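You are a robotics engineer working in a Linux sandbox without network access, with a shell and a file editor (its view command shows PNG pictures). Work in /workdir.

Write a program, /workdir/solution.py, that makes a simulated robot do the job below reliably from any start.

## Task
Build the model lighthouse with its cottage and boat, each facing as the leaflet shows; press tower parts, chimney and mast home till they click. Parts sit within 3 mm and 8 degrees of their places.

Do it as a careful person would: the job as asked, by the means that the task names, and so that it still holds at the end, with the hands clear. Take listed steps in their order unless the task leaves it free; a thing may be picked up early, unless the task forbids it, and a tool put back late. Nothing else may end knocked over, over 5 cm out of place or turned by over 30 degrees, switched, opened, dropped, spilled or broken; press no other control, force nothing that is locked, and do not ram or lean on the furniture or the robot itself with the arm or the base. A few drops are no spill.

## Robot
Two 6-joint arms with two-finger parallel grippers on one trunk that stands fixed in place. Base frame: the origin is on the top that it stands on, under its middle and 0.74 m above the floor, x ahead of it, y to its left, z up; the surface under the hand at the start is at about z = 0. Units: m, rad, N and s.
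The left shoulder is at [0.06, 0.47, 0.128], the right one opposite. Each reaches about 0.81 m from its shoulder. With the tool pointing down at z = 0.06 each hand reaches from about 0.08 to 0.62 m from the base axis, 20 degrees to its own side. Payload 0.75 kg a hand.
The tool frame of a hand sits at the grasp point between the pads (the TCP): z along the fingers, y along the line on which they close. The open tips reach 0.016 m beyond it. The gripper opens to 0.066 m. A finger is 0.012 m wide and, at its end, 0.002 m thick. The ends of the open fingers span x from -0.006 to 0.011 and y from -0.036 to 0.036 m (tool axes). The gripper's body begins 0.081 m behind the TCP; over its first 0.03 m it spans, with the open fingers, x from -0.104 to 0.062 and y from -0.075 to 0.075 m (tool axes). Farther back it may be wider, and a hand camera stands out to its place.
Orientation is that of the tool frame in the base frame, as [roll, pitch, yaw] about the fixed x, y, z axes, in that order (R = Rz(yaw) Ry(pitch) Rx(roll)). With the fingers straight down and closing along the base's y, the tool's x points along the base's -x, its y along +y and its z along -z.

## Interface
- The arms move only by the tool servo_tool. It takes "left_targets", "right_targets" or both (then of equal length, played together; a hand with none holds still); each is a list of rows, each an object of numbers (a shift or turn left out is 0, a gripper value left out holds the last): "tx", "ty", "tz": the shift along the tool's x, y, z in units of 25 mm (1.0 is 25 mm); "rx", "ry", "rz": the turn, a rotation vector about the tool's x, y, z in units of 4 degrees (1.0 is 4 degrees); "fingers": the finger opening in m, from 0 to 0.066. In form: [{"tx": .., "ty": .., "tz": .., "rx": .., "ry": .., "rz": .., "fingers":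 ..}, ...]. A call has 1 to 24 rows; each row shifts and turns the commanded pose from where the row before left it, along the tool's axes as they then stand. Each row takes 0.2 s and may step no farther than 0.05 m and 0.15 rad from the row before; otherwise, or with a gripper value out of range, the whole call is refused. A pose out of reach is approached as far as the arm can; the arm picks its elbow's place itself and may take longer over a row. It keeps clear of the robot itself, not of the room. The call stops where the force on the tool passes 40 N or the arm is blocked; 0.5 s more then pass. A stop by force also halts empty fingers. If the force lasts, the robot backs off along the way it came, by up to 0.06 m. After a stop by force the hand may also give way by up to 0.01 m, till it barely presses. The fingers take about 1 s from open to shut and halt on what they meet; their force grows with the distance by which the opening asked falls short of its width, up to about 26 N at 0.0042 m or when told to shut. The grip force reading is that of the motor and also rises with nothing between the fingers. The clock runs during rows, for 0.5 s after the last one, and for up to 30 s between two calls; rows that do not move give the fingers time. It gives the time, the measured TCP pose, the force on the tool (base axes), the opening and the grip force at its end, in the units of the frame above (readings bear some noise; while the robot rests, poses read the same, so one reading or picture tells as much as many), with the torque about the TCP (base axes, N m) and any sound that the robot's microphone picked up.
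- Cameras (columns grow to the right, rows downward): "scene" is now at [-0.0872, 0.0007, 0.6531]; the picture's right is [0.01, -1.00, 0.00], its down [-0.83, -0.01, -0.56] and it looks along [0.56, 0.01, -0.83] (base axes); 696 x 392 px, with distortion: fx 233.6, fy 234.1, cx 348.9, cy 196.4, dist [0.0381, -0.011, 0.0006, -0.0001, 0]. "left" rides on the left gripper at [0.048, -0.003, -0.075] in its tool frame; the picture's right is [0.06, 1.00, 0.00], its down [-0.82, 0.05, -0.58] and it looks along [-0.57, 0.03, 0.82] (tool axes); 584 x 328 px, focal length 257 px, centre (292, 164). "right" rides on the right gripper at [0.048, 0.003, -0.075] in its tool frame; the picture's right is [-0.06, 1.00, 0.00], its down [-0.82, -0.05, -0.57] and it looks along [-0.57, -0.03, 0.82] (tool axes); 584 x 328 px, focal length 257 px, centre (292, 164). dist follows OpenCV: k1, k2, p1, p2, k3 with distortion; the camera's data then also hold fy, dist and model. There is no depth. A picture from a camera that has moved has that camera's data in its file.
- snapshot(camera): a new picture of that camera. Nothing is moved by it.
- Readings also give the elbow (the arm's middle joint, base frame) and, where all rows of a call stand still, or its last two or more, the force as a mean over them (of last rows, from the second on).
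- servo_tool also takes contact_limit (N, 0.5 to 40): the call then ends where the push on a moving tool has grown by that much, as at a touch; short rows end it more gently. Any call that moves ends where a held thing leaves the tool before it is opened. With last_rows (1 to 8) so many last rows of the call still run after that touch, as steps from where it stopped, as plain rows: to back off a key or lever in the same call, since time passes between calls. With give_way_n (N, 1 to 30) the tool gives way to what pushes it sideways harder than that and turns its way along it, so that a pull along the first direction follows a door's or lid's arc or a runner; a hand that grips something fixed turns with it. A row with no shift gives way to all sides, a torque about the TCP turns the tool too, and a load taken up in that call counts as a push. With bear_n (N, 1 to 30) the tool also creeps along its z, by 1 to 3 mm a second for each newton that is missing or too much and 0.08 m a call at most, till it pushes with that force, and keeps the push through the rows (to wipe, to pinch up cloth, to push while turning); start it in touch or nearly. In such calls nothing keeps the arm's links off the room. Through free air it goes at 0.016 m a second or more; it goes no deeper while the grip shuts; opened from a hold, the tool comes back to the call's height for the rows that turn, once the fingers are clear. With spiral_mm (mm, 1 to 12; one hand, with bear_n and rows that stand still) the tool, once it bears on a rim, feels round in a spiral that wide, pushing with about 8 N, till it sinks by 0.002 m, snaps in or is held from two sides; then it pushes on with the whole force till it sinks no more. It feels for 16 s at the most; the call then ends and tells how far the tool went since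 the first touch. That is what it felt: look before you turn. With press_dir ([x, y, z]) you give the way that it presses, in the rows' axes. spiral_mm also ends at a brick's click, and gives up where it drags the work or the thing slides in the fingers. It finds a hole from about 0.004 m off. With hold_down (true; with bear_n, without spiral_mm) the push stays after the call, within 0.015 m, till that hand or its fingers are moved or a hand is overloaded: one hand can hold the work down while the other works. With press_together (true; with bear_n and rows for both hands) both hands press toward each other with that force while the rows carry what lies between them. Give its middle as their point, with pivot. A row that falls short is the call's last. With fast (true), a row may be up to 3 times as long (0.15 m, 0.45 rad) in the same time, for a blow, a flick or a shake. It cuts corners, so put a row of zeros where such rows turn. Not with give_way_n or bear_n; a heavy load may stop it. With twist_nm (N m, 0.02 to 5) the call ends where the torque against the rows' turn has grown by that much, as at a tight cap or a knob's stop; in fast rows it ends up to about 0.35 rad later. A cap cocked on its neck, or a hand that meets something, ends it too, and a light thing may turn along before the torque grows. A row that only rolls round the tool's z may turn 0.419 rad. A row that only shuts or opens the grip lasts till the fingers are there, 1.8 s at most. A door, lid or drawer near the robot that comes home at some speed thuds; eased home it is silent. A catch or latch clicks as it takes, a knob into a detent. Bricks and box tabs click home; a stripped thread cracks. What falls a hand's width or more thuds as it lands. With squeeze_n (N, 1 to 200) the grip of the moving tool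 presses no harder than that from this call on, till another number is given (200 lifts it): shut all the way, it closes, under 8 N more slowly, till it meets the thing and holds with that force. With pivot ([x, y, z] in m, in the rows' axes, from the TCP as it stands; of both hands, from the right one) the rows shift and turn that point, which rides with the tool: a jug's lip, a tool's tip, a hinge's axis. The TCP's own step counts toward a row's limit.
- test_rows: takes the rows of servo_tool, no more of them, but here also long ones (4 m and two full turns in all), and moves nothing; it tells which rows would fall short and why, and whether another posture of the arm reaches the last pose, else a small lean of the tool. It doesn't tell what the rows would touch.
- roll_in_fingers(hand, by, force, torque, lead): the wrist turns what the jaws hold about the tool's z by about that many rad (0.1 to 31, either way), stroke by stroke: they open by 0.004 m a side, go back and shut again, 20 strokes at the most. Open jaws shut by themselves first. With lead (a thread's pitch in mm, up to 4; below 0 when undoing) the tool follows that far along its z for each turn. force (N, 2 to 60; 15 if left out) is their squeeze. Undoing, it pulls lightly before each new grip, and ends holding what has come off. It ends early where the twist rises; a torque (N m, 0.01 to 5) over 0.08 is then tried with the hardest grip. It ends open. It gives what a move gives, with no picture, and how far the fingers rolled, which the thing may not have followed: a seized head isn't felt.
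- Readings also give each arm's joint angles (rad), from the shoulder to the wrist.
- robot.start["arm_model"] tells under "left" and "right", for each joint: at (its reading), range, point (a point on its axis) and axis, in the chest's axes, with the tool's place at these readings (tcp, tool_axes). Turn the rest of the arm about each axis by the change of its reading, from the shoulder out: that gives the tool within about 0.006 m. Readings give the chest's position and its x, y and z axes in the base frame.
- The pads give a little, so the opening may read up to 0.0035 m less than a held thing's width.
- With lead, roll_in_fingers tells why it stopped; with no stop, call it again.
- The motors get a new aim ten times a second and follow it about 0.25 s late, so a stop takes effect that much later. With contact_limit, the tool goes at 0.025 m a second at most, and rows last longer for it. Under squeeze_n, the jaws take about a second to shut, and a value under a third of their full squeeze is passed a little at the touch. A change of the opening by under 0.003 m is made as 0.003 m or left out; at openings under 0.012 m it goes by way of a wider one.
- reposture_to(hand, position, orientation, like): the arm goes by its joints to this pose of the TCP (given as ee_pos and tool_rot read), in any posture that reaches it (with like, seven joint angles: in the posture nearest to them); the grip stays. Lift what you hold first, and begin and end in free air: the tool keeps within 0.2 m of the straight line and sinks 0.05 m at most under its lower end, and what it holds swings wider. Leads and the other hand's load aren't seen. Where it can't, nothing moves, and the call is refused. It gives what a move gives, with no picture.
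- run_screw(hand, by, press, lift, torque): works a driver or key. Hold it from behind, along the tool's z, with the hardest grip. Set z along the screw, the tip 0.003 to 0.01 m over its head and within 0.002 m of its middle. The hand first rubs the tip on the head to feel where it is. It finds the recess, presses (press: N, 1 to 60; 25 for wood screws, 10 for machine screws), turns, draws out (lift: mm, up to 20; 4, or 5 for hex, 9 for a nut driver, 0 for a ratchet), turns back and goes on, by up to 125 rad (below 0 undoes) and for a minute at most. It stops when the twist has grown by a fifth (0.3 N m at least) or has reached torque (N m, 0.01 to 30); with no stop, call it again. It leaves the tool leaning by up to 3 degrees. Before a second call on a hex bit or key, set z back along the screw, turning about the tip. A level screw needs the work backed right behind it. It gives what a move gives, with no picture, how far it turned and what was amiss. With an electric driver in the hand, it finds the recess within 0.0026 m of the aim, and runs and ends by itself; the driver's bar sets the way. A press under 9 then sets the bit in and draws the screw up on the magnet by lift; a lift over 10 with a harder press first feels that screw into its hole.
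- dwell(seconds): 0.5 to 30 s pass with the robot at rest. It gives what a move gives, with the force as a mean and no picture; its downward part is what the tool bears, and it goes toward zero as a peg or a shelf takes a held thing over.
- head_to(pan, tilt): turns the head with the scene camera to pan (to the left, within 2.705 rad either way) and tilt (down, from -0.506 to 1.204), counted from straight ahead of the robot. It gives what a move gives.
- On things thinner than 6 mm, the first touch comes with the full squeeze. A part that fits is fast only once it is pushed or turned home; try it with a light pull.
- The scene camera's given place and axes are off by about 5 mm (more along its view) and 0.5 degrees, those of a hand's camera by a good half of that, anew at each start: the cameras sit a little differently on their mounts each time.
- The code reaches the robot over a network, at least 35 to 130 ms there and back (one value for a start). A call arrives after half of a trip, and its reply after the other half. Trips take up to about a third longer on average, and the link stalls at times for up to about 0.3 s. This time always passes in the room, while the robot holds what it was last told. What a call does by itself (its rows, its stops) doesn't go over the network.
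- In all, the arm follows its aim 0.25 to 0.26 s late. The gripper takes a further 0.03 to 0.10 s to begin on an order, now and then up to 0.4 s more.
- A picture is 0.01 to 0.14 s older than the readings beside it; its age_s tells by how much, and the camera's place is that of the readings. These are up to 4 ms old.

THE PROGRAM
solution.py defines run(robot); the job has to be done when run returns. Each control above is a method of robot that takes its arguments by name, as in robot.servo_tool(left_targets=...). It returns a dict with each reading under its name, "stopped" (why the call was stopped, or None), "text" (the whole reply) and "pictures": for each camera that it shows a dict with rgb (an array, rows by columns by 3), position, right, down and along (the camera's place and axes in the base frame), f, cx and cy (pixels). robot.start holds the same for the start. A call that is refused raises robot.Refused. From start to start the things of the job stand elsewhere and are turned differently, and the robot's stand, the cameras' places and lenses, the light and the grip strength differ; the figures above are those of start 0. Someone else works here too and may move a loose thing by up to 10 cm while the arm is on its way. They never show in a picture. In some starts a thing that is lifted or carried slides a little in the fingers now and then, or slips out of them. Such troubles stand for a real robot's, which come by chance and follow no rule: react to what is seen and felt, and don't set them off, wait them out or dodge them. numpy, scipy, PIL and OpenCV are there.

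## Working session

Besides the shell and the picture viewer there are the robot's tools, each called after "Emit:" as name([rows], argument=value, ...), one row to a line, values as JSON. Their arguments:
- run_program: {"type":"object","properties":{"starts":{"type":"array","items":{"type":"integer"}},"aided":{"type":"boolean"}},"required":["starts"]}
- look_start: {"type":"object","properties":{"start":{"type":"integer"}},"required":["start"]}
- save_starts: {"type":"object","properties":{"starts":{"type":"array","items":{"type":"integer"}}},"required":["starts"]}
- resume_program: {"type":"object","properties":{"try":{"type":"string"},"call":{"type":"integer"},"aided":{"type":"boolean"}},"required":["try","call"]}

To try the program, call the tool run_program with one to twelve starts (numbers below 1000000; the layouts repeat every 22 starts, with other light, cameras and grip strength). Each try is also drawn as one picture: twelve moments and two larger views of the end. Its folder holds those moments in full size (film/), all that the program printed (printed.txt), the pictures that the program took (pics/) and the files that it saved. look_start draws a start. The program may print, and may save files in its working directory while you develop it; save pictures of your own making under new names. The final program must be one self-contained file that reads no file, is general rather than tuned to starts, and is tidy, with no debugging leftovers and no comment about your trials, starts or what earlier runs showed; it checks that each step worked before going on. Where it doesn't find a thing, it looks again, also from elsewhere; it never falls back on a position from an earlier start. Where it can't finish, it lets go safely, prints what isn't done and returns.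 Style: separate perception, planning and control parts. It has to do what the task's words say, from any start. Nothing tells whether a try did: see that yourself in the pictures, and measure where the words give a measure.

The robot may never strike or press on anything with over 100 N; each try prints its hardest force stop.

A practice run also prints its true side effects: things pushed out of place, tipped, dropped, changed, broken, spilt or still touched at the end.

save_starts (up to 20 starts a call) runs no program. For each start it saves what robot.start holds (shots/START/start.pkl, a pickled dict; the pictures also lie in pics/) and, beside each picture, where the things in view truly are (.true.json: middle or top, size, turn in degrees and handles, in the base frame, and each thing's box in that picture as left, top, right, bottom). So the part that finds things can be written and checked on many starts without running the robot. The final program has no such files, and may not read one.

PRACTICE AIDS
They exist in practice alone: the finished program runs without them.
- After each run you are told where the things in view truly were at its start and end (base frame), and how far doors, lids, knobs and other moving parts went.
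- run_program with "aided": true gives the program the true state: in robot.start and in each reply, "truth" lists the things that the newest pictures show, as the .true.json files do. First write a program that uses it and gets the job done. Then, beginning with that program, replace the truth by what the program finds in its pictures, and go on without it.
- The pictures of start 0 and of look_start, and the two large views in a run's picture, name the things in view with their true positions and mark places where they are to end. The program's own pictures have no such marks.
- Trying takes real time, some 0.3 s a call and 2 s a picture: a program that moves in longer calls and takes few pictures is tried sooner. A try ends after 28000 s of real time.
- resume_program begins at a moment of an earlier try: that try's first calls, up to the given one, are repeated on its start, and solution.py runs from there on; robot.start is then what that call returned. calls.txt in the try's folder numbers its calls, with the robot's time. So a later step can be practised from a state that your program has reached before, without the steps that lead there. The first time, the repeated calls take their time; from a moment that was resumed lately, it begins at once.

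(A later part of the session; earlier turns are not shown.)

```bash
cd /workdir && sed -n '/^== .* fit narrow red/,/back off/p' runs/023_start2/log.txt | grep -v " creep " | cut -c1-170 | head -52;  sed -n '/^== .* fit wide white/,/sits/p' runs/023_start1/log.txt | grep -v " creep " | cut -c1-170 | head -60
```

```text
== 237 fit narrow red ring right exact w40 lean 20 at [ 0.491 -0.115  0.157] q [ 0.72  0.46  1.2  -0.03  1.09 -0.09]
    239 travel e[0.1 -2.1 -0.5] lag 4 -9 -9 -3 -2 1 F -11 -10 -5 op 40.1 
  look 240 r nrr 0.78 islan 0.91 wwr 0.74  err[-1.1 0.2 0.1] tilt 0/1
  look 245 r nrr 0.78 islan 0.88 wwr 0.74  err[-0.7 -0.2 0.1] tilt 0/0
  look 249 r nrr 0.79 islan 0.88 wwr 0.72  err[-0.7 -0.1 -0.4] tilt 0/0
    258 lower e[0.6 1.1 3.1] lag 2 -36 0 0 -12 4 F 12 9 1 op 40.1  rel[0.6 1.1 13.1] tilt 0.1
    259 lower e[0.1 0.6 2.6] lag 1 -32 -7 0 -4 3 F 14 12 2 op 40.1  rel[0.1 0.7 10.1] tilt 0.3
    260 lower e[0.0 0.3 3.9] lag 1 -27 -13 1 2 4 F 13 12 2 op 40.1  rel[0.1 0.4 8.9] tilt 0.5
    261 cmd e[-0.2 -0.2 -0.5] lag 0 -18 -9 0 2 0 F 6 4 2 op 40.1  rel[-0.1 0.2 8.4] tilt 0.5
  look 264 r nrr 0.79 islan 0.89 wwr 0.72  err[-1.4 -0.6 -0.1] tilt 0/1
  look 268 r nrr 0.78 islan 0.89 wwr 0.71  err[-1.3 -0.7 -0.5] tilt 0/0
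    278 lower e[-1.1 -1.0 1.1] lag -3 -28 -12 1 3 -2 F 13 12 2 op 40.1  rel[-1.1 -1.0 11.1] tilt 0.2
    279 lower e[-0.3 -1.0 2.3] lag -2 -3 -15 0 5 0 F 4 4 4 op 40.1  rel[-0.3 -1.0 9.8] tilt 0.1
    280 lower e[-0.4 -0.9 2.3] lag -1 -5 -11 1 -1 0 F -8 -6 -1 op 40.1  rel[-0.4 -1.0 7.4] tilt 0.2
    281 lower e[0.1 -0.4 3.5] lag -1 -7 -3 2 -9 0 F -2 -2 3 op 40.1  rel[0.0 -0.5 6.1] tilt 0.2
    282 cmd e[-0.6 -0.4 -1.2] lag 0 -19 -9 0 0 0 F 5 5 2 op 40.1  rel[-0.6 -0.9 4.9] tilt 0.4
  look 285 r nrr 0.76 islan 0.87 wwr 0.75  err[-0.8 -0.3 -0.1] tilt 1/1
  look 289 r nrr 0.79 islan 0.89 wwr 0.70  err[-1.7 -0.8 0.3] tilt 0/0
    297 lower e[0.5 0.5 3.5] lag 1 -32 -7 -2 -3 3 F 14 13 1 op 40.1  rel[0.5 0.5 13.5] tilt 0.2
    298 lower e[0.6 -0.2 2.3] lag 1 -30 -13 2 4 0 F 14 12 2 op 40.1  rel[0.7 -0.2 9.8] tilt 0.3
    299 lower e[0.5 -0.2 4.5] lag 0 -29 -9 5 0 -1 F 8 7 -1 op 40.1  rel[0.6 -0.2 9.5] tilt 0.3
    300 cmd e[-0.7 -0.5 -1.3] lag 0 -17 -12 -2 2 1 F 3 3 -1 op 40.1  rel[-0.2 -0.7 8.3] tilt 0.1
  look 303 r nrr 0.78 islan 0.91 wwr 0.74  err[-0.7 -0.0 -0.1] tilt 0/1
  look 307 r nrr 0.79 islan 0.85 wwr 0.73  err[-1.5 -0.2 -0.6] tilt 0/0
    311 lower e[-0.1 -0.5 -0.5] lag 1 -28 -2 4 -9 0 F 12 9 3 op 40.1  rel[-0.1 -0.5 9.5] tilt 0.2
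    312 lower e[0.1 -0.3 0.5] lag 1 -28 0 6 -12 -4 F 12 10 5 op 40.1  rel[0.0 -0.3 8.0] tilt 0.1
    313 lower e[0.0 -0.2 3.1] lag 0 -25 4 7 -15 0 F 8 7 8 op 40.1  rel[0.0 -0.2 8.1] tilt 0.2
    314 lower e[0.4 -0.2 5.2] lag 2 -1 0 3 -9 1 F 0 0 10 op 40.1  rel[0.5 -0.1 7.7] tilt 0.5
    315 cmd e[-0.1 -0.0 -0.3] lag 0 -19 -7 0 1 0 F 0 0 2 op 40.1  rel[0.4 -0.1 7.4] tilt 0.5
  look 318 r nrr 0.78 islan 0.89 wwr 0.73  err[-0.9 -0.6 0.2] tilt 4/4
  look 322 r nrr 0.79 islan 0.88 wwr 0.72  err[-0.8 0.2 0.6] tilt 0/0
    332 lower e[-0.7 0.3 -0.9] lag 1 -30 -10 0 -4 0 F 13 12 2 op 40.1  rel[-0.7 0.3 9.1] tilt 0.2
    333 lower e[-0.6 0.3 1.6] lag 0 -26 -11 0 -4 -2 F 12 10 2 op 40.1  rel[-0.6 0.3 9.1] tilt 0.2
    334 lower e[-0.3 0.1 3.8] lag 1 -1 -14 -1 0 3 F -10 -9 -1 op 40.1  rel[-0.2 0.1 8.8] tilt 0.4
    335 cmd e[-0.0 0.2 0.1] lag 0 -21 -2 0 -3 0 F 5 4 2 op 40.1  rel[-0.3 0.3 8.9] tilt 0.3
  look 338 r nrr 0.79 islan 0.89 wwr 0.74  err[-1.0 0.2 0.6] tilt 1/1
  look 342 r nrr 0.78 islan 0.89 wwr 0.72  err[-0.7 0.1 0.4] tilt 1/1
    352 lower e[-0.6 -0.4 2.7] lag 0 -23 -19 -1 -6 6 F 0 -1 -4 op 40.1  rel[-0.6 -0.4 12.7] tilt 0.1
    353 lower e[2.2 1.7 6.5] lag 0 -4 -16 0 6 1 F 3 2 3 op 40.1  rel[2.4 1.9 14.0] tilt 1.1
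    354 cmd e[-0.3 -0.2 -0.2] lag 0 -19 -6 0 -1 0 F 2 2 0 op 40.1  rel[2.0 1.7 13.8] tilt 0.9
TROUBLE 356 the narrow red ring doesn't go onto its peg
== 356 back off
== 414 fit narrow red ring right exact w40 lean 29 at [ 0.491 -0.114  0.159] q [ 0.72  0.36  1.4  -0.01  0.83 -0.1 ]
    416 travel e[-0.8 -1.9 -2.9] lag 3 -10 -13 -3 -2 4 F -7 -7 -6 op 40.6 
  look 417 r nrr 0.80 islan 0.94 wwr 0.71  err[-0.9 -0.2 0.1] tilt 2/2
  look 422 r nrr 0.79 islan 0.95 wwr 0.65  err[-0.8 -0.4 -0.2] tilt 1/1
  look 426 r nrr 0.81 islan 0.94 wwr 0.66  err[-1.1 0.1 0.1] tilt 1/1
    429 lower e[-0.1 -0.8 -2.1] lag 0 -9 -3 9 -4 -12 F 2 1 3 op 40.3  rel[-0.1 -0.8 7.9] tilt 0.2
    430 lower e[-0.2 -0.1 0.9] lag 1 -7 2 4 -12 -5 F 1 1 6 op 40.3  rel[-0.2 -0.0 8.4] tilt 0.1
    431 lower e[0.6 0.3 2.4] lag 2 -5 2 2 -7 -1 F 0 0 7 op 40.3  rel[0.7 0.4 7.3] tilt 0.4
    432 lower e[0.4 0.4 2.0] lag 3 -4 -2 -2 0 8 F 2 1 6 op 40.3  rel[0.5 0.5 4.5] tilt 0.4
    433 lower e[0.4 0.3 4.3] lag 4 -2 0 -6 -1 7 F 2 0 7 op 40.3  rel[0.5 0.5 4.3] tilt 0.5
== 212 fit wide white ring right exact w46 lean 30 at [ 0.499 -0.072  0.122] q [ 0.74  0.55  1.21  0.    0.93 -0.04]
    214 travel e[-5.0 0.1 -6.1] lag 0 -31 -13 0 1 1 F 2 3 -4 op 44.9  rel[-19.7 -13.5 52.6] tilt 1.1
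  look 215 r wwr 0.76 islan 0.88 wrr 0.90  err[-0.2 0.6 0.5] tilt 1/1
  look 220 r wwr 0.74 islan 0.85 wrr 0.80  err[0.6 0.4 0.6] tilt 0/0
  look 224 r wwr 0.75 islan 0.84 wrr 0.77  err[-0.1 0.0 0.5] tilt 0/0
    234 lower e[0.2 2.2 2.0] lag 0 -25 1 -7 -7 6 F 8 8 1 op 44.9  rel[0.3 2.3 11.9] tilt 0.4
    235 lower e[-0.1 1.2 2.3] lag 0 -23 -1 -6 -3 5 F 10 9 4 op 44.9  rel[-0.0 1.2 9.8] tilt 0.4
    236 lower e[-0.0 0.6 3.8] lag -1 -4 -1 -2 -3 0 F 0 0 6 op 44.9  rel[0.1 0.6 8.8] tilt 0.3
    237 cmd e[-0.2 -0.1 -0.2] lag 0 -20 -5 0 -2 0 F -1 -1 -0 op 44.9  rel[-0.2 0.5 8.6] tilt 0.2
  look 240 r wwr 0.75 islan 0.85 wrr 0.84  err[0.3 0.4 0.6] tilt 1/1
  look 244 r wwr 0.74 islan 0.87 wrr 0.77  err[-0.3 0.8 0.1] tilt 0/0
    250 lower e[0.3 -0.2 0.3] lag 6 -6 -12 -5 -3 6 F -4 -5 1 op 44.9  rel[0.3 -0.2 10.3] tilt 0.1
    251 lower e[1.2 1.8 3.7] lag 3 -5 -5 0 0 1 F 1 0 4 op 44.9  rel[1.3 1.8 11.1] tilt 0.6
    252 cmd e[-0.1 0.0 -0.2] lag 0 -19 -6 0 0 0 F 4 2 2 op 44.9  rel[1.2 1.8 10.9] tilt 0.6
  look 255 r wwr 0.73 islan 0.87 wrr 0.86  err[0.0 0.6 0.3] tilt 1/1
  look 259 r wwr 0.74 islan 0.89 wrr 0.82  err[0.0 0.5 0.3] tilt 0/0
    269 lower e[-0.4 0.8 1.4] lag 2 -9 -8 -3 1 4 F 4 3 3 op 44.9  rel[-0.4 0.8 11.4] tilt 0.2
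    270 lower e[-0.6 0.6 3.5] lag 1 -5 -4 -2 -3 0 F -2 -2 2 op 44.9  rel[-0.6 0.6 11.0] tilt 0.1
    271 lower e[-0.5 1.1 4.7] lag 0 -7 2 -2 -10 -2 F 0 1 3 op 44.9  rel[-0.5 1.1 9.8] tilt 0.1
    272 cmd e[-0.6 -0.7 -0.8] lag 0 -19 -6 0 -4 0 F -1 -0 -0 op 44.9  rel[-1.2 0.3 9.0] tilt 0.3
  look 275 r wwr 0.73 islan 0.87 wrr 0.83  err[-0.1 0.1 0.4] tilt 1/1
  look 279 r wwr 0.75 islan 0.89 wrr 0.80  err[0.5 -0.2 0.4] tilt 1/0
    289 lower e[0.2 -0.4 2.2] lag 1 -36 -1 2 -14 -2 F 8 7 -0 op 44.9  rel[0.2 -0.5 12.2] tilt 0.2
    290 lower e[0.3 0.8 2.6] lag 2 -5 -5 -4 -4 6 F -3 -2 4 op 44.9  rel[0.4 0.9 10.0] tilt 0.4
    291 lower e[0.3 0.8 5.1] lag 2 -3 -2 -7 -5 11 F -7 -7 5 op 44.9  rel[0.4 0.9 10.0] tilt 0.4
    292 cmd e[-0.6 -0.9 -1.2] lag 0 -20 -5 0 -6 0 F -1 -2 0 op 44.9  rel[-0.3 -0.1 8.9] tilt 0.0
  look 295 r wwr 0.75 islan 0.88 wrr 0.84  err[0.2 0.4 0.4] tilt 1/1
  look 299 r wwr 0.76 islan 0.88 wrr 0.80  err[-0.1 0.7 0.2] tilt 0/0
    303 lower e[-0.9 -0.2 0.9] lag 4 -35 -2 4 -6 3 F 14 12 0 op 44.9  rel[-0.9 -0.3 10.9] tilt 0.1
    304 lower e[-0.8 1.0 2.1] lag 3 -5 -2 -1 -4 4 F -4 -5 2 op 44.9  rel[-0.8 1.0 9.6] tilt 0.3
    305 lower e[-0.5 0.8 4.1] lag 3 -4 1 -3 -8 3 F -0 -2 7 op 44.9  rel[-0.5 0.8 9.1] tilt 0.3
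    306 cmd e[-0.7 -0.7 -0.9] lag 0 -20 -6 -1 -5 2 F 2 3 1 op 44.9  rel[-1.3 0.1 8.2] tilt 0.3
  look 309 r wwr 0.74 islan 0.88 wrr 0.86  err[0.2 0.6 0.2] tilt 1/1
  look 313 r wwr 0.76 islan 0.86 wrr 0.79  err[0.5 0.8 0.7] tilt 0/0
    319 lower e[-0.5 -0.5 1.3] lag 3 -37 0 -1 -7 0 F 9 8 -1 op 44.9  rel[-0.5 -0.5 11.3] tilt 0.2
    320 lower e[-0.9 -0.5 -1.8] lag 2 -9 -7 1 -2 5 F -10 -9 -2 op 44.9  rel[-0.9 -0.6 5.7] tilt 0.4
    321 lower e[-0.9 -0.3 -1.0] lag 2 -11 1 -2 -16 2 F -5 -4 2 op 44.9  rel[-1.0 -0.3 4.1] tilt 0.5
    322 lower e[-0.4 0.2 1.9] lag 2 -10 9 -2 -25 0 F -2 -3 4 op 44.9  rel[-0.4 0.2 4.4] tilt 0.3
    323 lower e[-0.1 0.2 1.9] lag 1 -6 0 0 -13 0 F 1 0 11 op 44.9  rel[-0.1 0.3 1.9] tilt 0.3
    324 lower e[-0.2 0.4 4.5] lag 1 -1 -1 -3 -11 7 F -9 -8 8 op 44.9  rel[-0.1 0.4 1.9] tilt 0.5
    325 cmd e[-0.2 0.1 4.4] lag 3 4 4 -6 6 5 F 0 -1 9 op 44.9  rel[-0.1 0.1 1.9] tilt 0.6
  !! 326  snap
    326 cmd e[-0.4 -0.4 3.5] lag 2 9 6 -1 13 -2 F -1 0 9 op 44.9  rel[-0.3 -0.4 0.9] tilt 0.5
  pressed True
    327 cmd e[-0.1 0.2 -0.2] lag 0 -21 -3 -2 -3 1 F -0 0 -0 op 44.9  rel[-0.5 -0.2 0.7] tilt 0.3
    328 grip e[-0.2 -0.0 -0.2] lag 0 -20 -4 -4 -2 5 F -0 -0 -1 op 54.7 
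  look 334 r islan 0.86 wwr 0.71  err[0.2 0.1 0.8] tilt 0/1
  sits wide white ring True [-0.5 0.1 0.6 | -0.2 0.3 0.1]
```

```bash
cd /workdir && ls && wc -l src/*.py
```

```text
build.py
dev
pics
runs
shots
solution.py
src
start0
tab.py
up.py
    27 src/00_head.py
    74 src/10_frames.py
   318 src/20_shapes.py
    67 src/30_kin.py
   308 src/40_vision.py
   155 src/50_belief.py
   197 src/55_world.py
   185 src/58_search.py
   169 src/60_room.py
   274 src/64_holds.py
   127 src/70_arm.py
   202 src/80_scout.py
   227 src/85_hands.py
    64 src/90_job.py
  2394 total
```

```bash
cd /workdir && cat src/70_arm.py src/85_hands.py
```

```text
# ======================================================================================
# Control: one arm
# ======================================================================================

ROW_SHIFT, ROW_TURN = 0.025, 4 * DEG
LAG_RISING = np.array([3, -8, 0, 8, 7, 8]) * 0.001    # by so much the command leads a joint whose angle grows
LAG_FALLING = np.array([-3, -31, -12, -8, -7, -8]) * 0.001
SHOULDER_SLACK = (-0.024, -0.009)    # a shoulder whose command leads it by anything between these stays put


class Arm:
    """Moves one soft arm, keeping track of the pose that it has been told to take."""

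    def __init__(self, robot, world, side):
        self.robot, self.world, self.side, self.tool = robot, world, side, world.tools[side]
        self.command = reading(robot.start, side)
        self.aim = self.tool.joints    # where the joints are meant to be
        self.reply, self.clicks = robot.start, 0

    def digest(self, reply):
        for side in SIDES:
            self.world.tools[side].note(joints_in(reply, side))
            self.world.openings[side] = reply[side + "_opening"]
        self.reply = reply
        self.clicks += reply.get("heard", "").count("snap")
        if reply["stopped"]:
            self.command, self.aim = reading(reply, self.side), self.tool.joints
            raise Trouble(reply["stopped"])

    def send(self, commands, fingers=None):
        """Plays commanded joint angles as rows."""
        poses = [self.command]
        for pose in forward(self.side, np.array(commands)):
            last, step = poses[-1], difference(pose, poses[-1])
            count = int(max(norm(step[:3]) / 0.048, norm(step[3:]) / 0.145)) + 1
            poses += [nudge(last, step * share) for share in np.arange(1, count + 1) / count]
        for first in range(0, len(poses) - 1, 24):
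            batch = poses[first:first + 25]
            steps = [difference(inverse(last) @ pose, np.eye(4)) / np.repeat([ROW_SHIFT, ROW_TURN], 3) for last, pose in zip(batch, batch[1:])]
            rows = [dict(zip(("tx", "ty", "tz", "rx", "ry", "rz"), step.tolist())) for step in steps]
            if fingers is not None:
                rows[0]["fingers"] = float(np.clip(fingers, 0, WIDE_OPEN))
            reply = self.robot.servo_tool(**{self.side + "_targets": rows})
            self.command = batch[-1]
            self.digest(reply)

    def sync(self, command):
        """Sets the command outright by the robot's own joint move, as rows only ever add to it."""
        pose = forward(self.side, command)
        try:
            reply = self.robot.reposture_to(hand=self.side, position=pose[:3, 3].tolist(), like=np.insert(command, 2, 0).tolist(),
                                            orientation=Rotation.from_matrix(pose[:3, :3]).as_euler("xyz").tolist())
        except self.robot.Refused:
            return
        self.command = pose
        self.digest(reply)

    def commanded(self):
        joints = backward(self.side, self.command)
        return joints if np.abs(joints - self.tool.joints).max() < 0.6 else self.tool.joints

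    def sweep(self, start, end, pace, eased=False):
        """Commands along the straight line between two sets of joint angles, at most a pace apart."""
        if not np.isfinite(end).all():
            raise Trouble(f"the {self.side} arm can't reach so far")
        count = 1
        while True:
            shares = np.linspace(0, 1, count + 1)
            line = start + (end - start) * (shares - eased * np.sin(2 * np.pi * shares) / 9)[:, None]
            poses = forward(self.side, line)
            steps = np.array([difference(after, before) for before, after in zip(poses, poses[1:])])
            excess = max(norm(steps[:, :3]).max() / pace, norm(steps[:, 3:]).max() / min(6 * pace, 0.14))
            if excess <= 1:
                return list(line[1:])
            count = max(count + 1, int(count * excess))

    def follow(self, path, pace=0.04):
        """Moves through sets of joint angles, leading each joint by what its friction will hold back."""
        commands, start = [self.commanded()], self.tool.joints
        for end in path:
            lag = np.where(np.abs(end - start) < 0.002, commands[-1] - start, np.where(end > start, LAG_RISING, LAG_FALLING))
            commands += self.sweep(commands[-1], start + lag, 0.03)
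            commands += self.sweep(start + lag, end + lag, pace, eased=True)
            start = end
        self.aim = start
        self.send(commands[1:])

    def travel(self, goal):
        """Goes to these joint angles round whatever is in the way."""
        if not np.isfinite(goal).all():
            raise Trouble(f"the {self.side} arm can't reach so far")
        self.follow(plan_path(self.world, self.side, goal))
        self.sync(self.commanded())

    def creep(self, aim, upright=True):
        """A short step that also makes up for most of the error left by the last; its upright part may be left alone."""
        error, now = self.aim - self.tool.joints, self.commanded()
        if not upright:
            matrix = jacobian(self.side, self.tool.joints)
            error = error - np.linalg.solve(matrix, np.r_[UP, 0, 0, 0]) * (matrix[2] @ error)
        command = now + aim - self.aim + 0.6 * error
        way = aim[1] - self.tool.joints[1]
        if abs(way) > 0.003:
            command[1] = max(command[1], aim[1] + SHOULDER_SLACK[1]) if way > 0 else min(command[1], aim[1] + SHOULDER_SLACK[0])
        self.aim = aim
        self.command_to(command)

    def command_to(self, command):
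        self.send(self.sweep(self.commanded(), command, 0.005))

    def relax(self):
        """Stops pushing, and stays where it is."""
        self.aim = self.tool.joints
        self.command_to(self.aim + (LAG_RISING + LAG_FALLING) / 2)

    def force(self):
        return norm(np.array(self.reply[self.side + "_contact_force"]))

    def error(self):
        """How far the fingertips are from where they are meant to be."""
        return apply(self.tool.placed(), PAD / 2) - apply(self.tool.at(self.aim), PAD / 2)

    def grip(self, opening):
        self.send([self.commanded()] * 2, fingers=opening)

    def shoot(self):
        return self.world.take(self.robot.snapshot(camera=self.side)["pictures"][self.side], self.side)
# ======================================================================================
# Control: picking, fitting and pressing
# ======================================================================================

SLIPS = (spread(3 * MM, 7 * DEG), spread(7 * MM, 18 * DEG))    # so far a piece may have slid in the fingers
WAIST_SLANT = np.array([0.0012, 0, 0, 0, 0, 0])    # with each step down the waist turns a little, so that it doesn't stick
EMPTY = 0.0015    # fingers that shut to this opening hold nothing


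class Handler:
    """Carries out one move."""

    def __init__(self, scout, move):
        self.scout, self.world, self.move = scout, scout.world, move
        self.arm, self.thing = scout.arms[move.side], move.thing
        self.width = None    # the opening when the piece was gripped

    def holding(self):
        return self.thing.parent is self.arm.tool

    def opening(self):
        return self.world.openings[self.arm.side]

    def joints(self, tool, shift=0):
        joints = self.arm.tool.joints_for(shifted(tool, shift))
        if not np.isfinite(joints).all():
            raise Trouble(f"the {self.arm.side} arm can't reach so far")
        return joints

    def glide(self, tool, start, end, steps):
        """Creeps along a line of shifts from a pose that may change as more becomes known."""
        for shift in np.linspace(start, end, steps + 1)[1:]:
            self.arm.creep(self.joints(tool(), shift))

    def draw_back(self, fitting):
        start = self.arm.tool.at(self.arm.aim)
        over, clear = approach(self.thing.kind, start, fitting)
        self.glide(lambda: start, 0 * over, over, 4)
        self.arm.follow([self.joints(start, clear)], 0.012)

    def watch(self, things, shifted_by):
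        """Takes a look, making sure that the loose things around are still where they were."""
        shot = self.scout.look(self.arm, things, shifted_by)
        for thing in self.scout.audit(shot):
            raise Trouble(f"the {thing.name} isn't where it was")
        return shot

    def watch_resting(self):
        thing = self.thing
        self.watch(self.scout.landmarks(thing.middle(), thing) + [thing], {thing: resting_doubt(thing.kind, thing.placed(), 4 * MM, 8 * DEG)})

    def watch_held(self, others=(), shifted_by=()):
        """Looks at how the fingers have the piece, and at other things."""
        thing = self.thing
        if abs(self.opening() - self.width) > 2.5 * MM:
            raise Trouble(f"the fingers no longer hold the {thing.name} properly")
        self.world.loosen(thing, spread(0.15 * MM, 0.25 * DEG))
        shot = self.watch([thing, *others], {thing: SLIPS[0], **dict(shifted_by)})
        if shot.qualities.get(thing.name, 1) < GOOD_FIT and (self.world.sight(shot, thing, SLIPS[1]) or 0) < POOR_FIT:
            raise Trouble(f"the {thing.name} doesn't show where the fingers should have it")

    def pick(self):
        arm, thing, hold = self.scout.call(self.move.side), self.thing, self.move.hold
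        thing.pose = self.move.source if thing.parent is None else inverse(thing.parent.placed()) @ self.move.source

        def grasp():
            return thing.placed() @ hold.tool

        over, clear = approach(thing.kind, grasp(), False)
        arm.grip(opening_for(hold.width))
        arm.travel(self.joints(grasp(), clear))
        for start, end, steps in ((clear, (clear + over) / 2, 2), ((clear + over) / 2, over, 3), (over, 3 * MM * UP, 4)):
            self.watch_resting()
            self.glide(grasp, start, end, steps)
        self.watch_resting()
        for _ in range(5):
            arm.creep(self.joints(grasp()))
            if norm(arm.error()) < 1.2 * MM:
                break
        if norm(arm.error()) > 4 * MM:
            raise Trouble(f"the fingers don't get down to the {thing.name}")
        arm.grip(0)
        self.width, thing.examined = self.opening(), False
        if not max(hold.width - 0.004 if hold.exact else 0.005, EMPTY) < self.width < hold.width + 0.003:
            raise Trouble(f"the fingers don't get hold of the {thing.name}")
        self.take_hold()
        self.draw_back(thing.kind.rise > thing.kind.depth)
        self.watch_held()

    def take_hold(self):
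        """Enters that the piece has been drawn between the pads and now rides with the tool."""
        world, thing, tool, hold = self.world, self.thing, self.arm.tool, self.move.hold
        centre, across, pose = tool.placed()[:3, 3], tool.placed()[:3, 1], thing.placed()
        noise = spread(0.5 * MM, (1.5 if hold.exact else 15) * DEG)
        noise[:3, :3] += np.outer(across, across) * (2 * MM) ** 2
        world.belief.attach(thing, tool, noise)
        if hold.exact:
            row = np.r_[across, np.cross(pose[:3, :3] @ hold.contact, across)]
            middle = shifted(pose, across * ((centre - apply(pose, hold.contact)) @ across))
            world.belief.measure(thing, tool, middle, np.outer(row, row) / (0.3 * MM) ** 2)

    def let_go(self, resting_on, fitting):
        """Opens the fingers and draws back, leaving the piece on something."""
        self.arm.relax()
        self.world.belief.attach(self.thing, resting_on, spread(0.5 * MM, 1 * DEG))
        self.arm.grip(opening_for(self.move.hold.width, fitting))
        self.draw_back(fitting)

    def back_off(self):
        """Gets clear after trouble. A piece that is no longer between the fingers is lost."""
        arm = self.arm
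        arm.relax()
        if self.holding():
            arm.grip(0)
            if self.opening() < EMPTY:
                self.world.belief.attach(self.thing, None, spread(MM, DEG))
                self.thing.lost = True
        else:
            arm.grip(max(opening_for(self.move.hold.width), self.opening()))
        self.draw_back(True)

    def lower(self, tool, height):
        """Lowers the tool from a height over a pose until what it holds stands on something."""
        while height > -0.008:
            height -= 2.5 * MM
            self.arm.creep(self.joints(tool(), UP * height), upright=False)
            if self.arm.error()[2] > 3.5 * MM:
                return

    def set_down(self):
        """Puts the piece on the table or a tray."""
        arm, thing, target, hold = self.arm, self.thing, self.move.target, self.move.hold

        def tool():
            pose = target @ (inverse(thing.pose) if hold.exact else hold.tool)
            lowest = apply(pose @ thing.pose, thing.kind.mesh.hull)[:, 2].min()
            return shifted(pose, UP * (self.world.floor(target[None, :3, 3])[0] - lowest))

        over, clear = approach(thing.kind, tool(), False)
        arm.travel(self.joints(tool(), clear))
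        self.scout.look(arm, [thing] + self.scout.landmarks(target[:3, 3], thing), {thing: SLIPS[0]})
        self.glide(tool, clear, over, 4)
        self.glide(tool, over, 5 * MM * UP, 3)
        self.lower(tool, 5 * MM)
        self.let_go(None, False)

    def surroundings(self):
        """The island, what the piece goes onto and the other fitted pieces around."""
        island, below, support = self.world.things["island"], [], self.world.things[self.thing.kind.on]
        while support is not island:
            below.append(support)
            support = support.parent
        return [island, *below[:3], *[other for other in self.world.near(self.thing.middle(), 0.1) if other.home][:3]]

    def watch_fit(self):
        island = self.world.things["island"]
        self.watch_held(self.surroundings(), {island: resting_doubt(island.kind, island.placed(), 3 * MM, 1.5 * DEG)})

    def fit(self):
        """Puts the piece onto its peg, presses it home and lets go."""
        arm, thing, world, kind = self.arm, self.thing, self.world, self.thing.kind
        seat = inverse(world.seat(kind)) @ self.move.target

        def tool():
            return world.seat(kind) @ seat @ inverse(thing.pose)

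        over, clear = approach(kind, tool(), True)
        arm.travel(self.joints(tool(), clear))
        self.watch_fit()
        self.glide(tool, clear, over, 4)
        lip, clicks = (kind.rise + 2.5) * MM, arm.clicks
        for _ in range(6):
            self.watch_fit()
            for step in (3, 2, 1, 0):
                arm.creep(self.joints(tool(), UP * (lip + 3 * MM * step)) - step * WAIST_SLANT)
                if step == 1:
                    self.watch_fit()
            for _ in range(8):
                if norm(arm.error()[:2]) < 0.7 * MM and abs(arm.error()[2]) < 1.5 * MM:
                    break
                arm.creep(self.joints(tool(), UP * lip))
            self.lower(tool, lip)
            if arm.clicks > clicks or (thing.placed() - world.seat(kind) @ seat)[2, 3] < 0.55 * kind.depth * MM:
                break
            arm.relax()
            self.glide(tool, UP * lip, over, 2)
        else:
            raise Trouble(f"the {thing.name} doesn't go onto its peg")
        if kind.clicks and not self.press(lambda: arm.clicks > clicks):
            raise Trouble(f"the {thing.name} doesn't click")
        self.let_go(world.things[kind.on], True)
        self.confirm(world.seat(kind) @ seat)

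    def press(self, done):
        """Pushes straight down, harder step by step, until done."""
        arm, side = self.arm, self.arm.side
        rest = arm.tool.joints
        sinking = np.linalg.solve(jacobian(side, rest), np.r_[-UP, 0, 0, 0])
        base = rest + np.where(sinking > 0, LAG_RISING, LAG_FALLING) + sinking * MM
        try:
            for force in range(6, 40, 3):
                if done() or arm.force() > 36:
                    break
                arm.command_to(base + yielding(side, rest, -force * UP))
        except Trouble:
            pass
        return done()

    def confirm(self, seat):
        """Looks whether the piece that has been let go sits in its seat."""
        world, thing, kind = self.world, self.thing, self.thing.kind
        support, island = world.things[kind.on], world.things["island"]
        seat = inverse(support.placed()) @ seat
        shot = self.scout.look(self.arm, self.surroundings() + [thing],
                               {thing: SLIPS[0], island: resting_doubt(island.kind, island.placed(), 3 * MM, 1.5 * DEG)})
        if thing in shot.absent or not sits(kind, thing.pose, seat):
            raise Trouble(f"the {thing.name} doesn't sit in its place")
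        play = (0.15 * DEG, 0.15 * DEG, 1.5 * DEG) if kind.clicks else (0.3 * DEG, 0.3 * DEG, 3 * DEG)
        world.belief.measure(thing, support, support.placed() @ seat, np.linalg.inv(spread(0.3 * MM, play)))
        thing.home = True


def sits(kind, pose, seat):
    """Whether a piece in this pose counts as being in its seat."""
    angles = difference(pose, seat)[3:]
    miss = apply(pose, kind.mesh.middle) - apply(seat, kind.mesh.middle)
    return norm(miss) < 2.8 * MM and norm(angles[:2]) < 6 * DEG and (kind.round or abs(angles[2]) < 7.5 * DEG)
```

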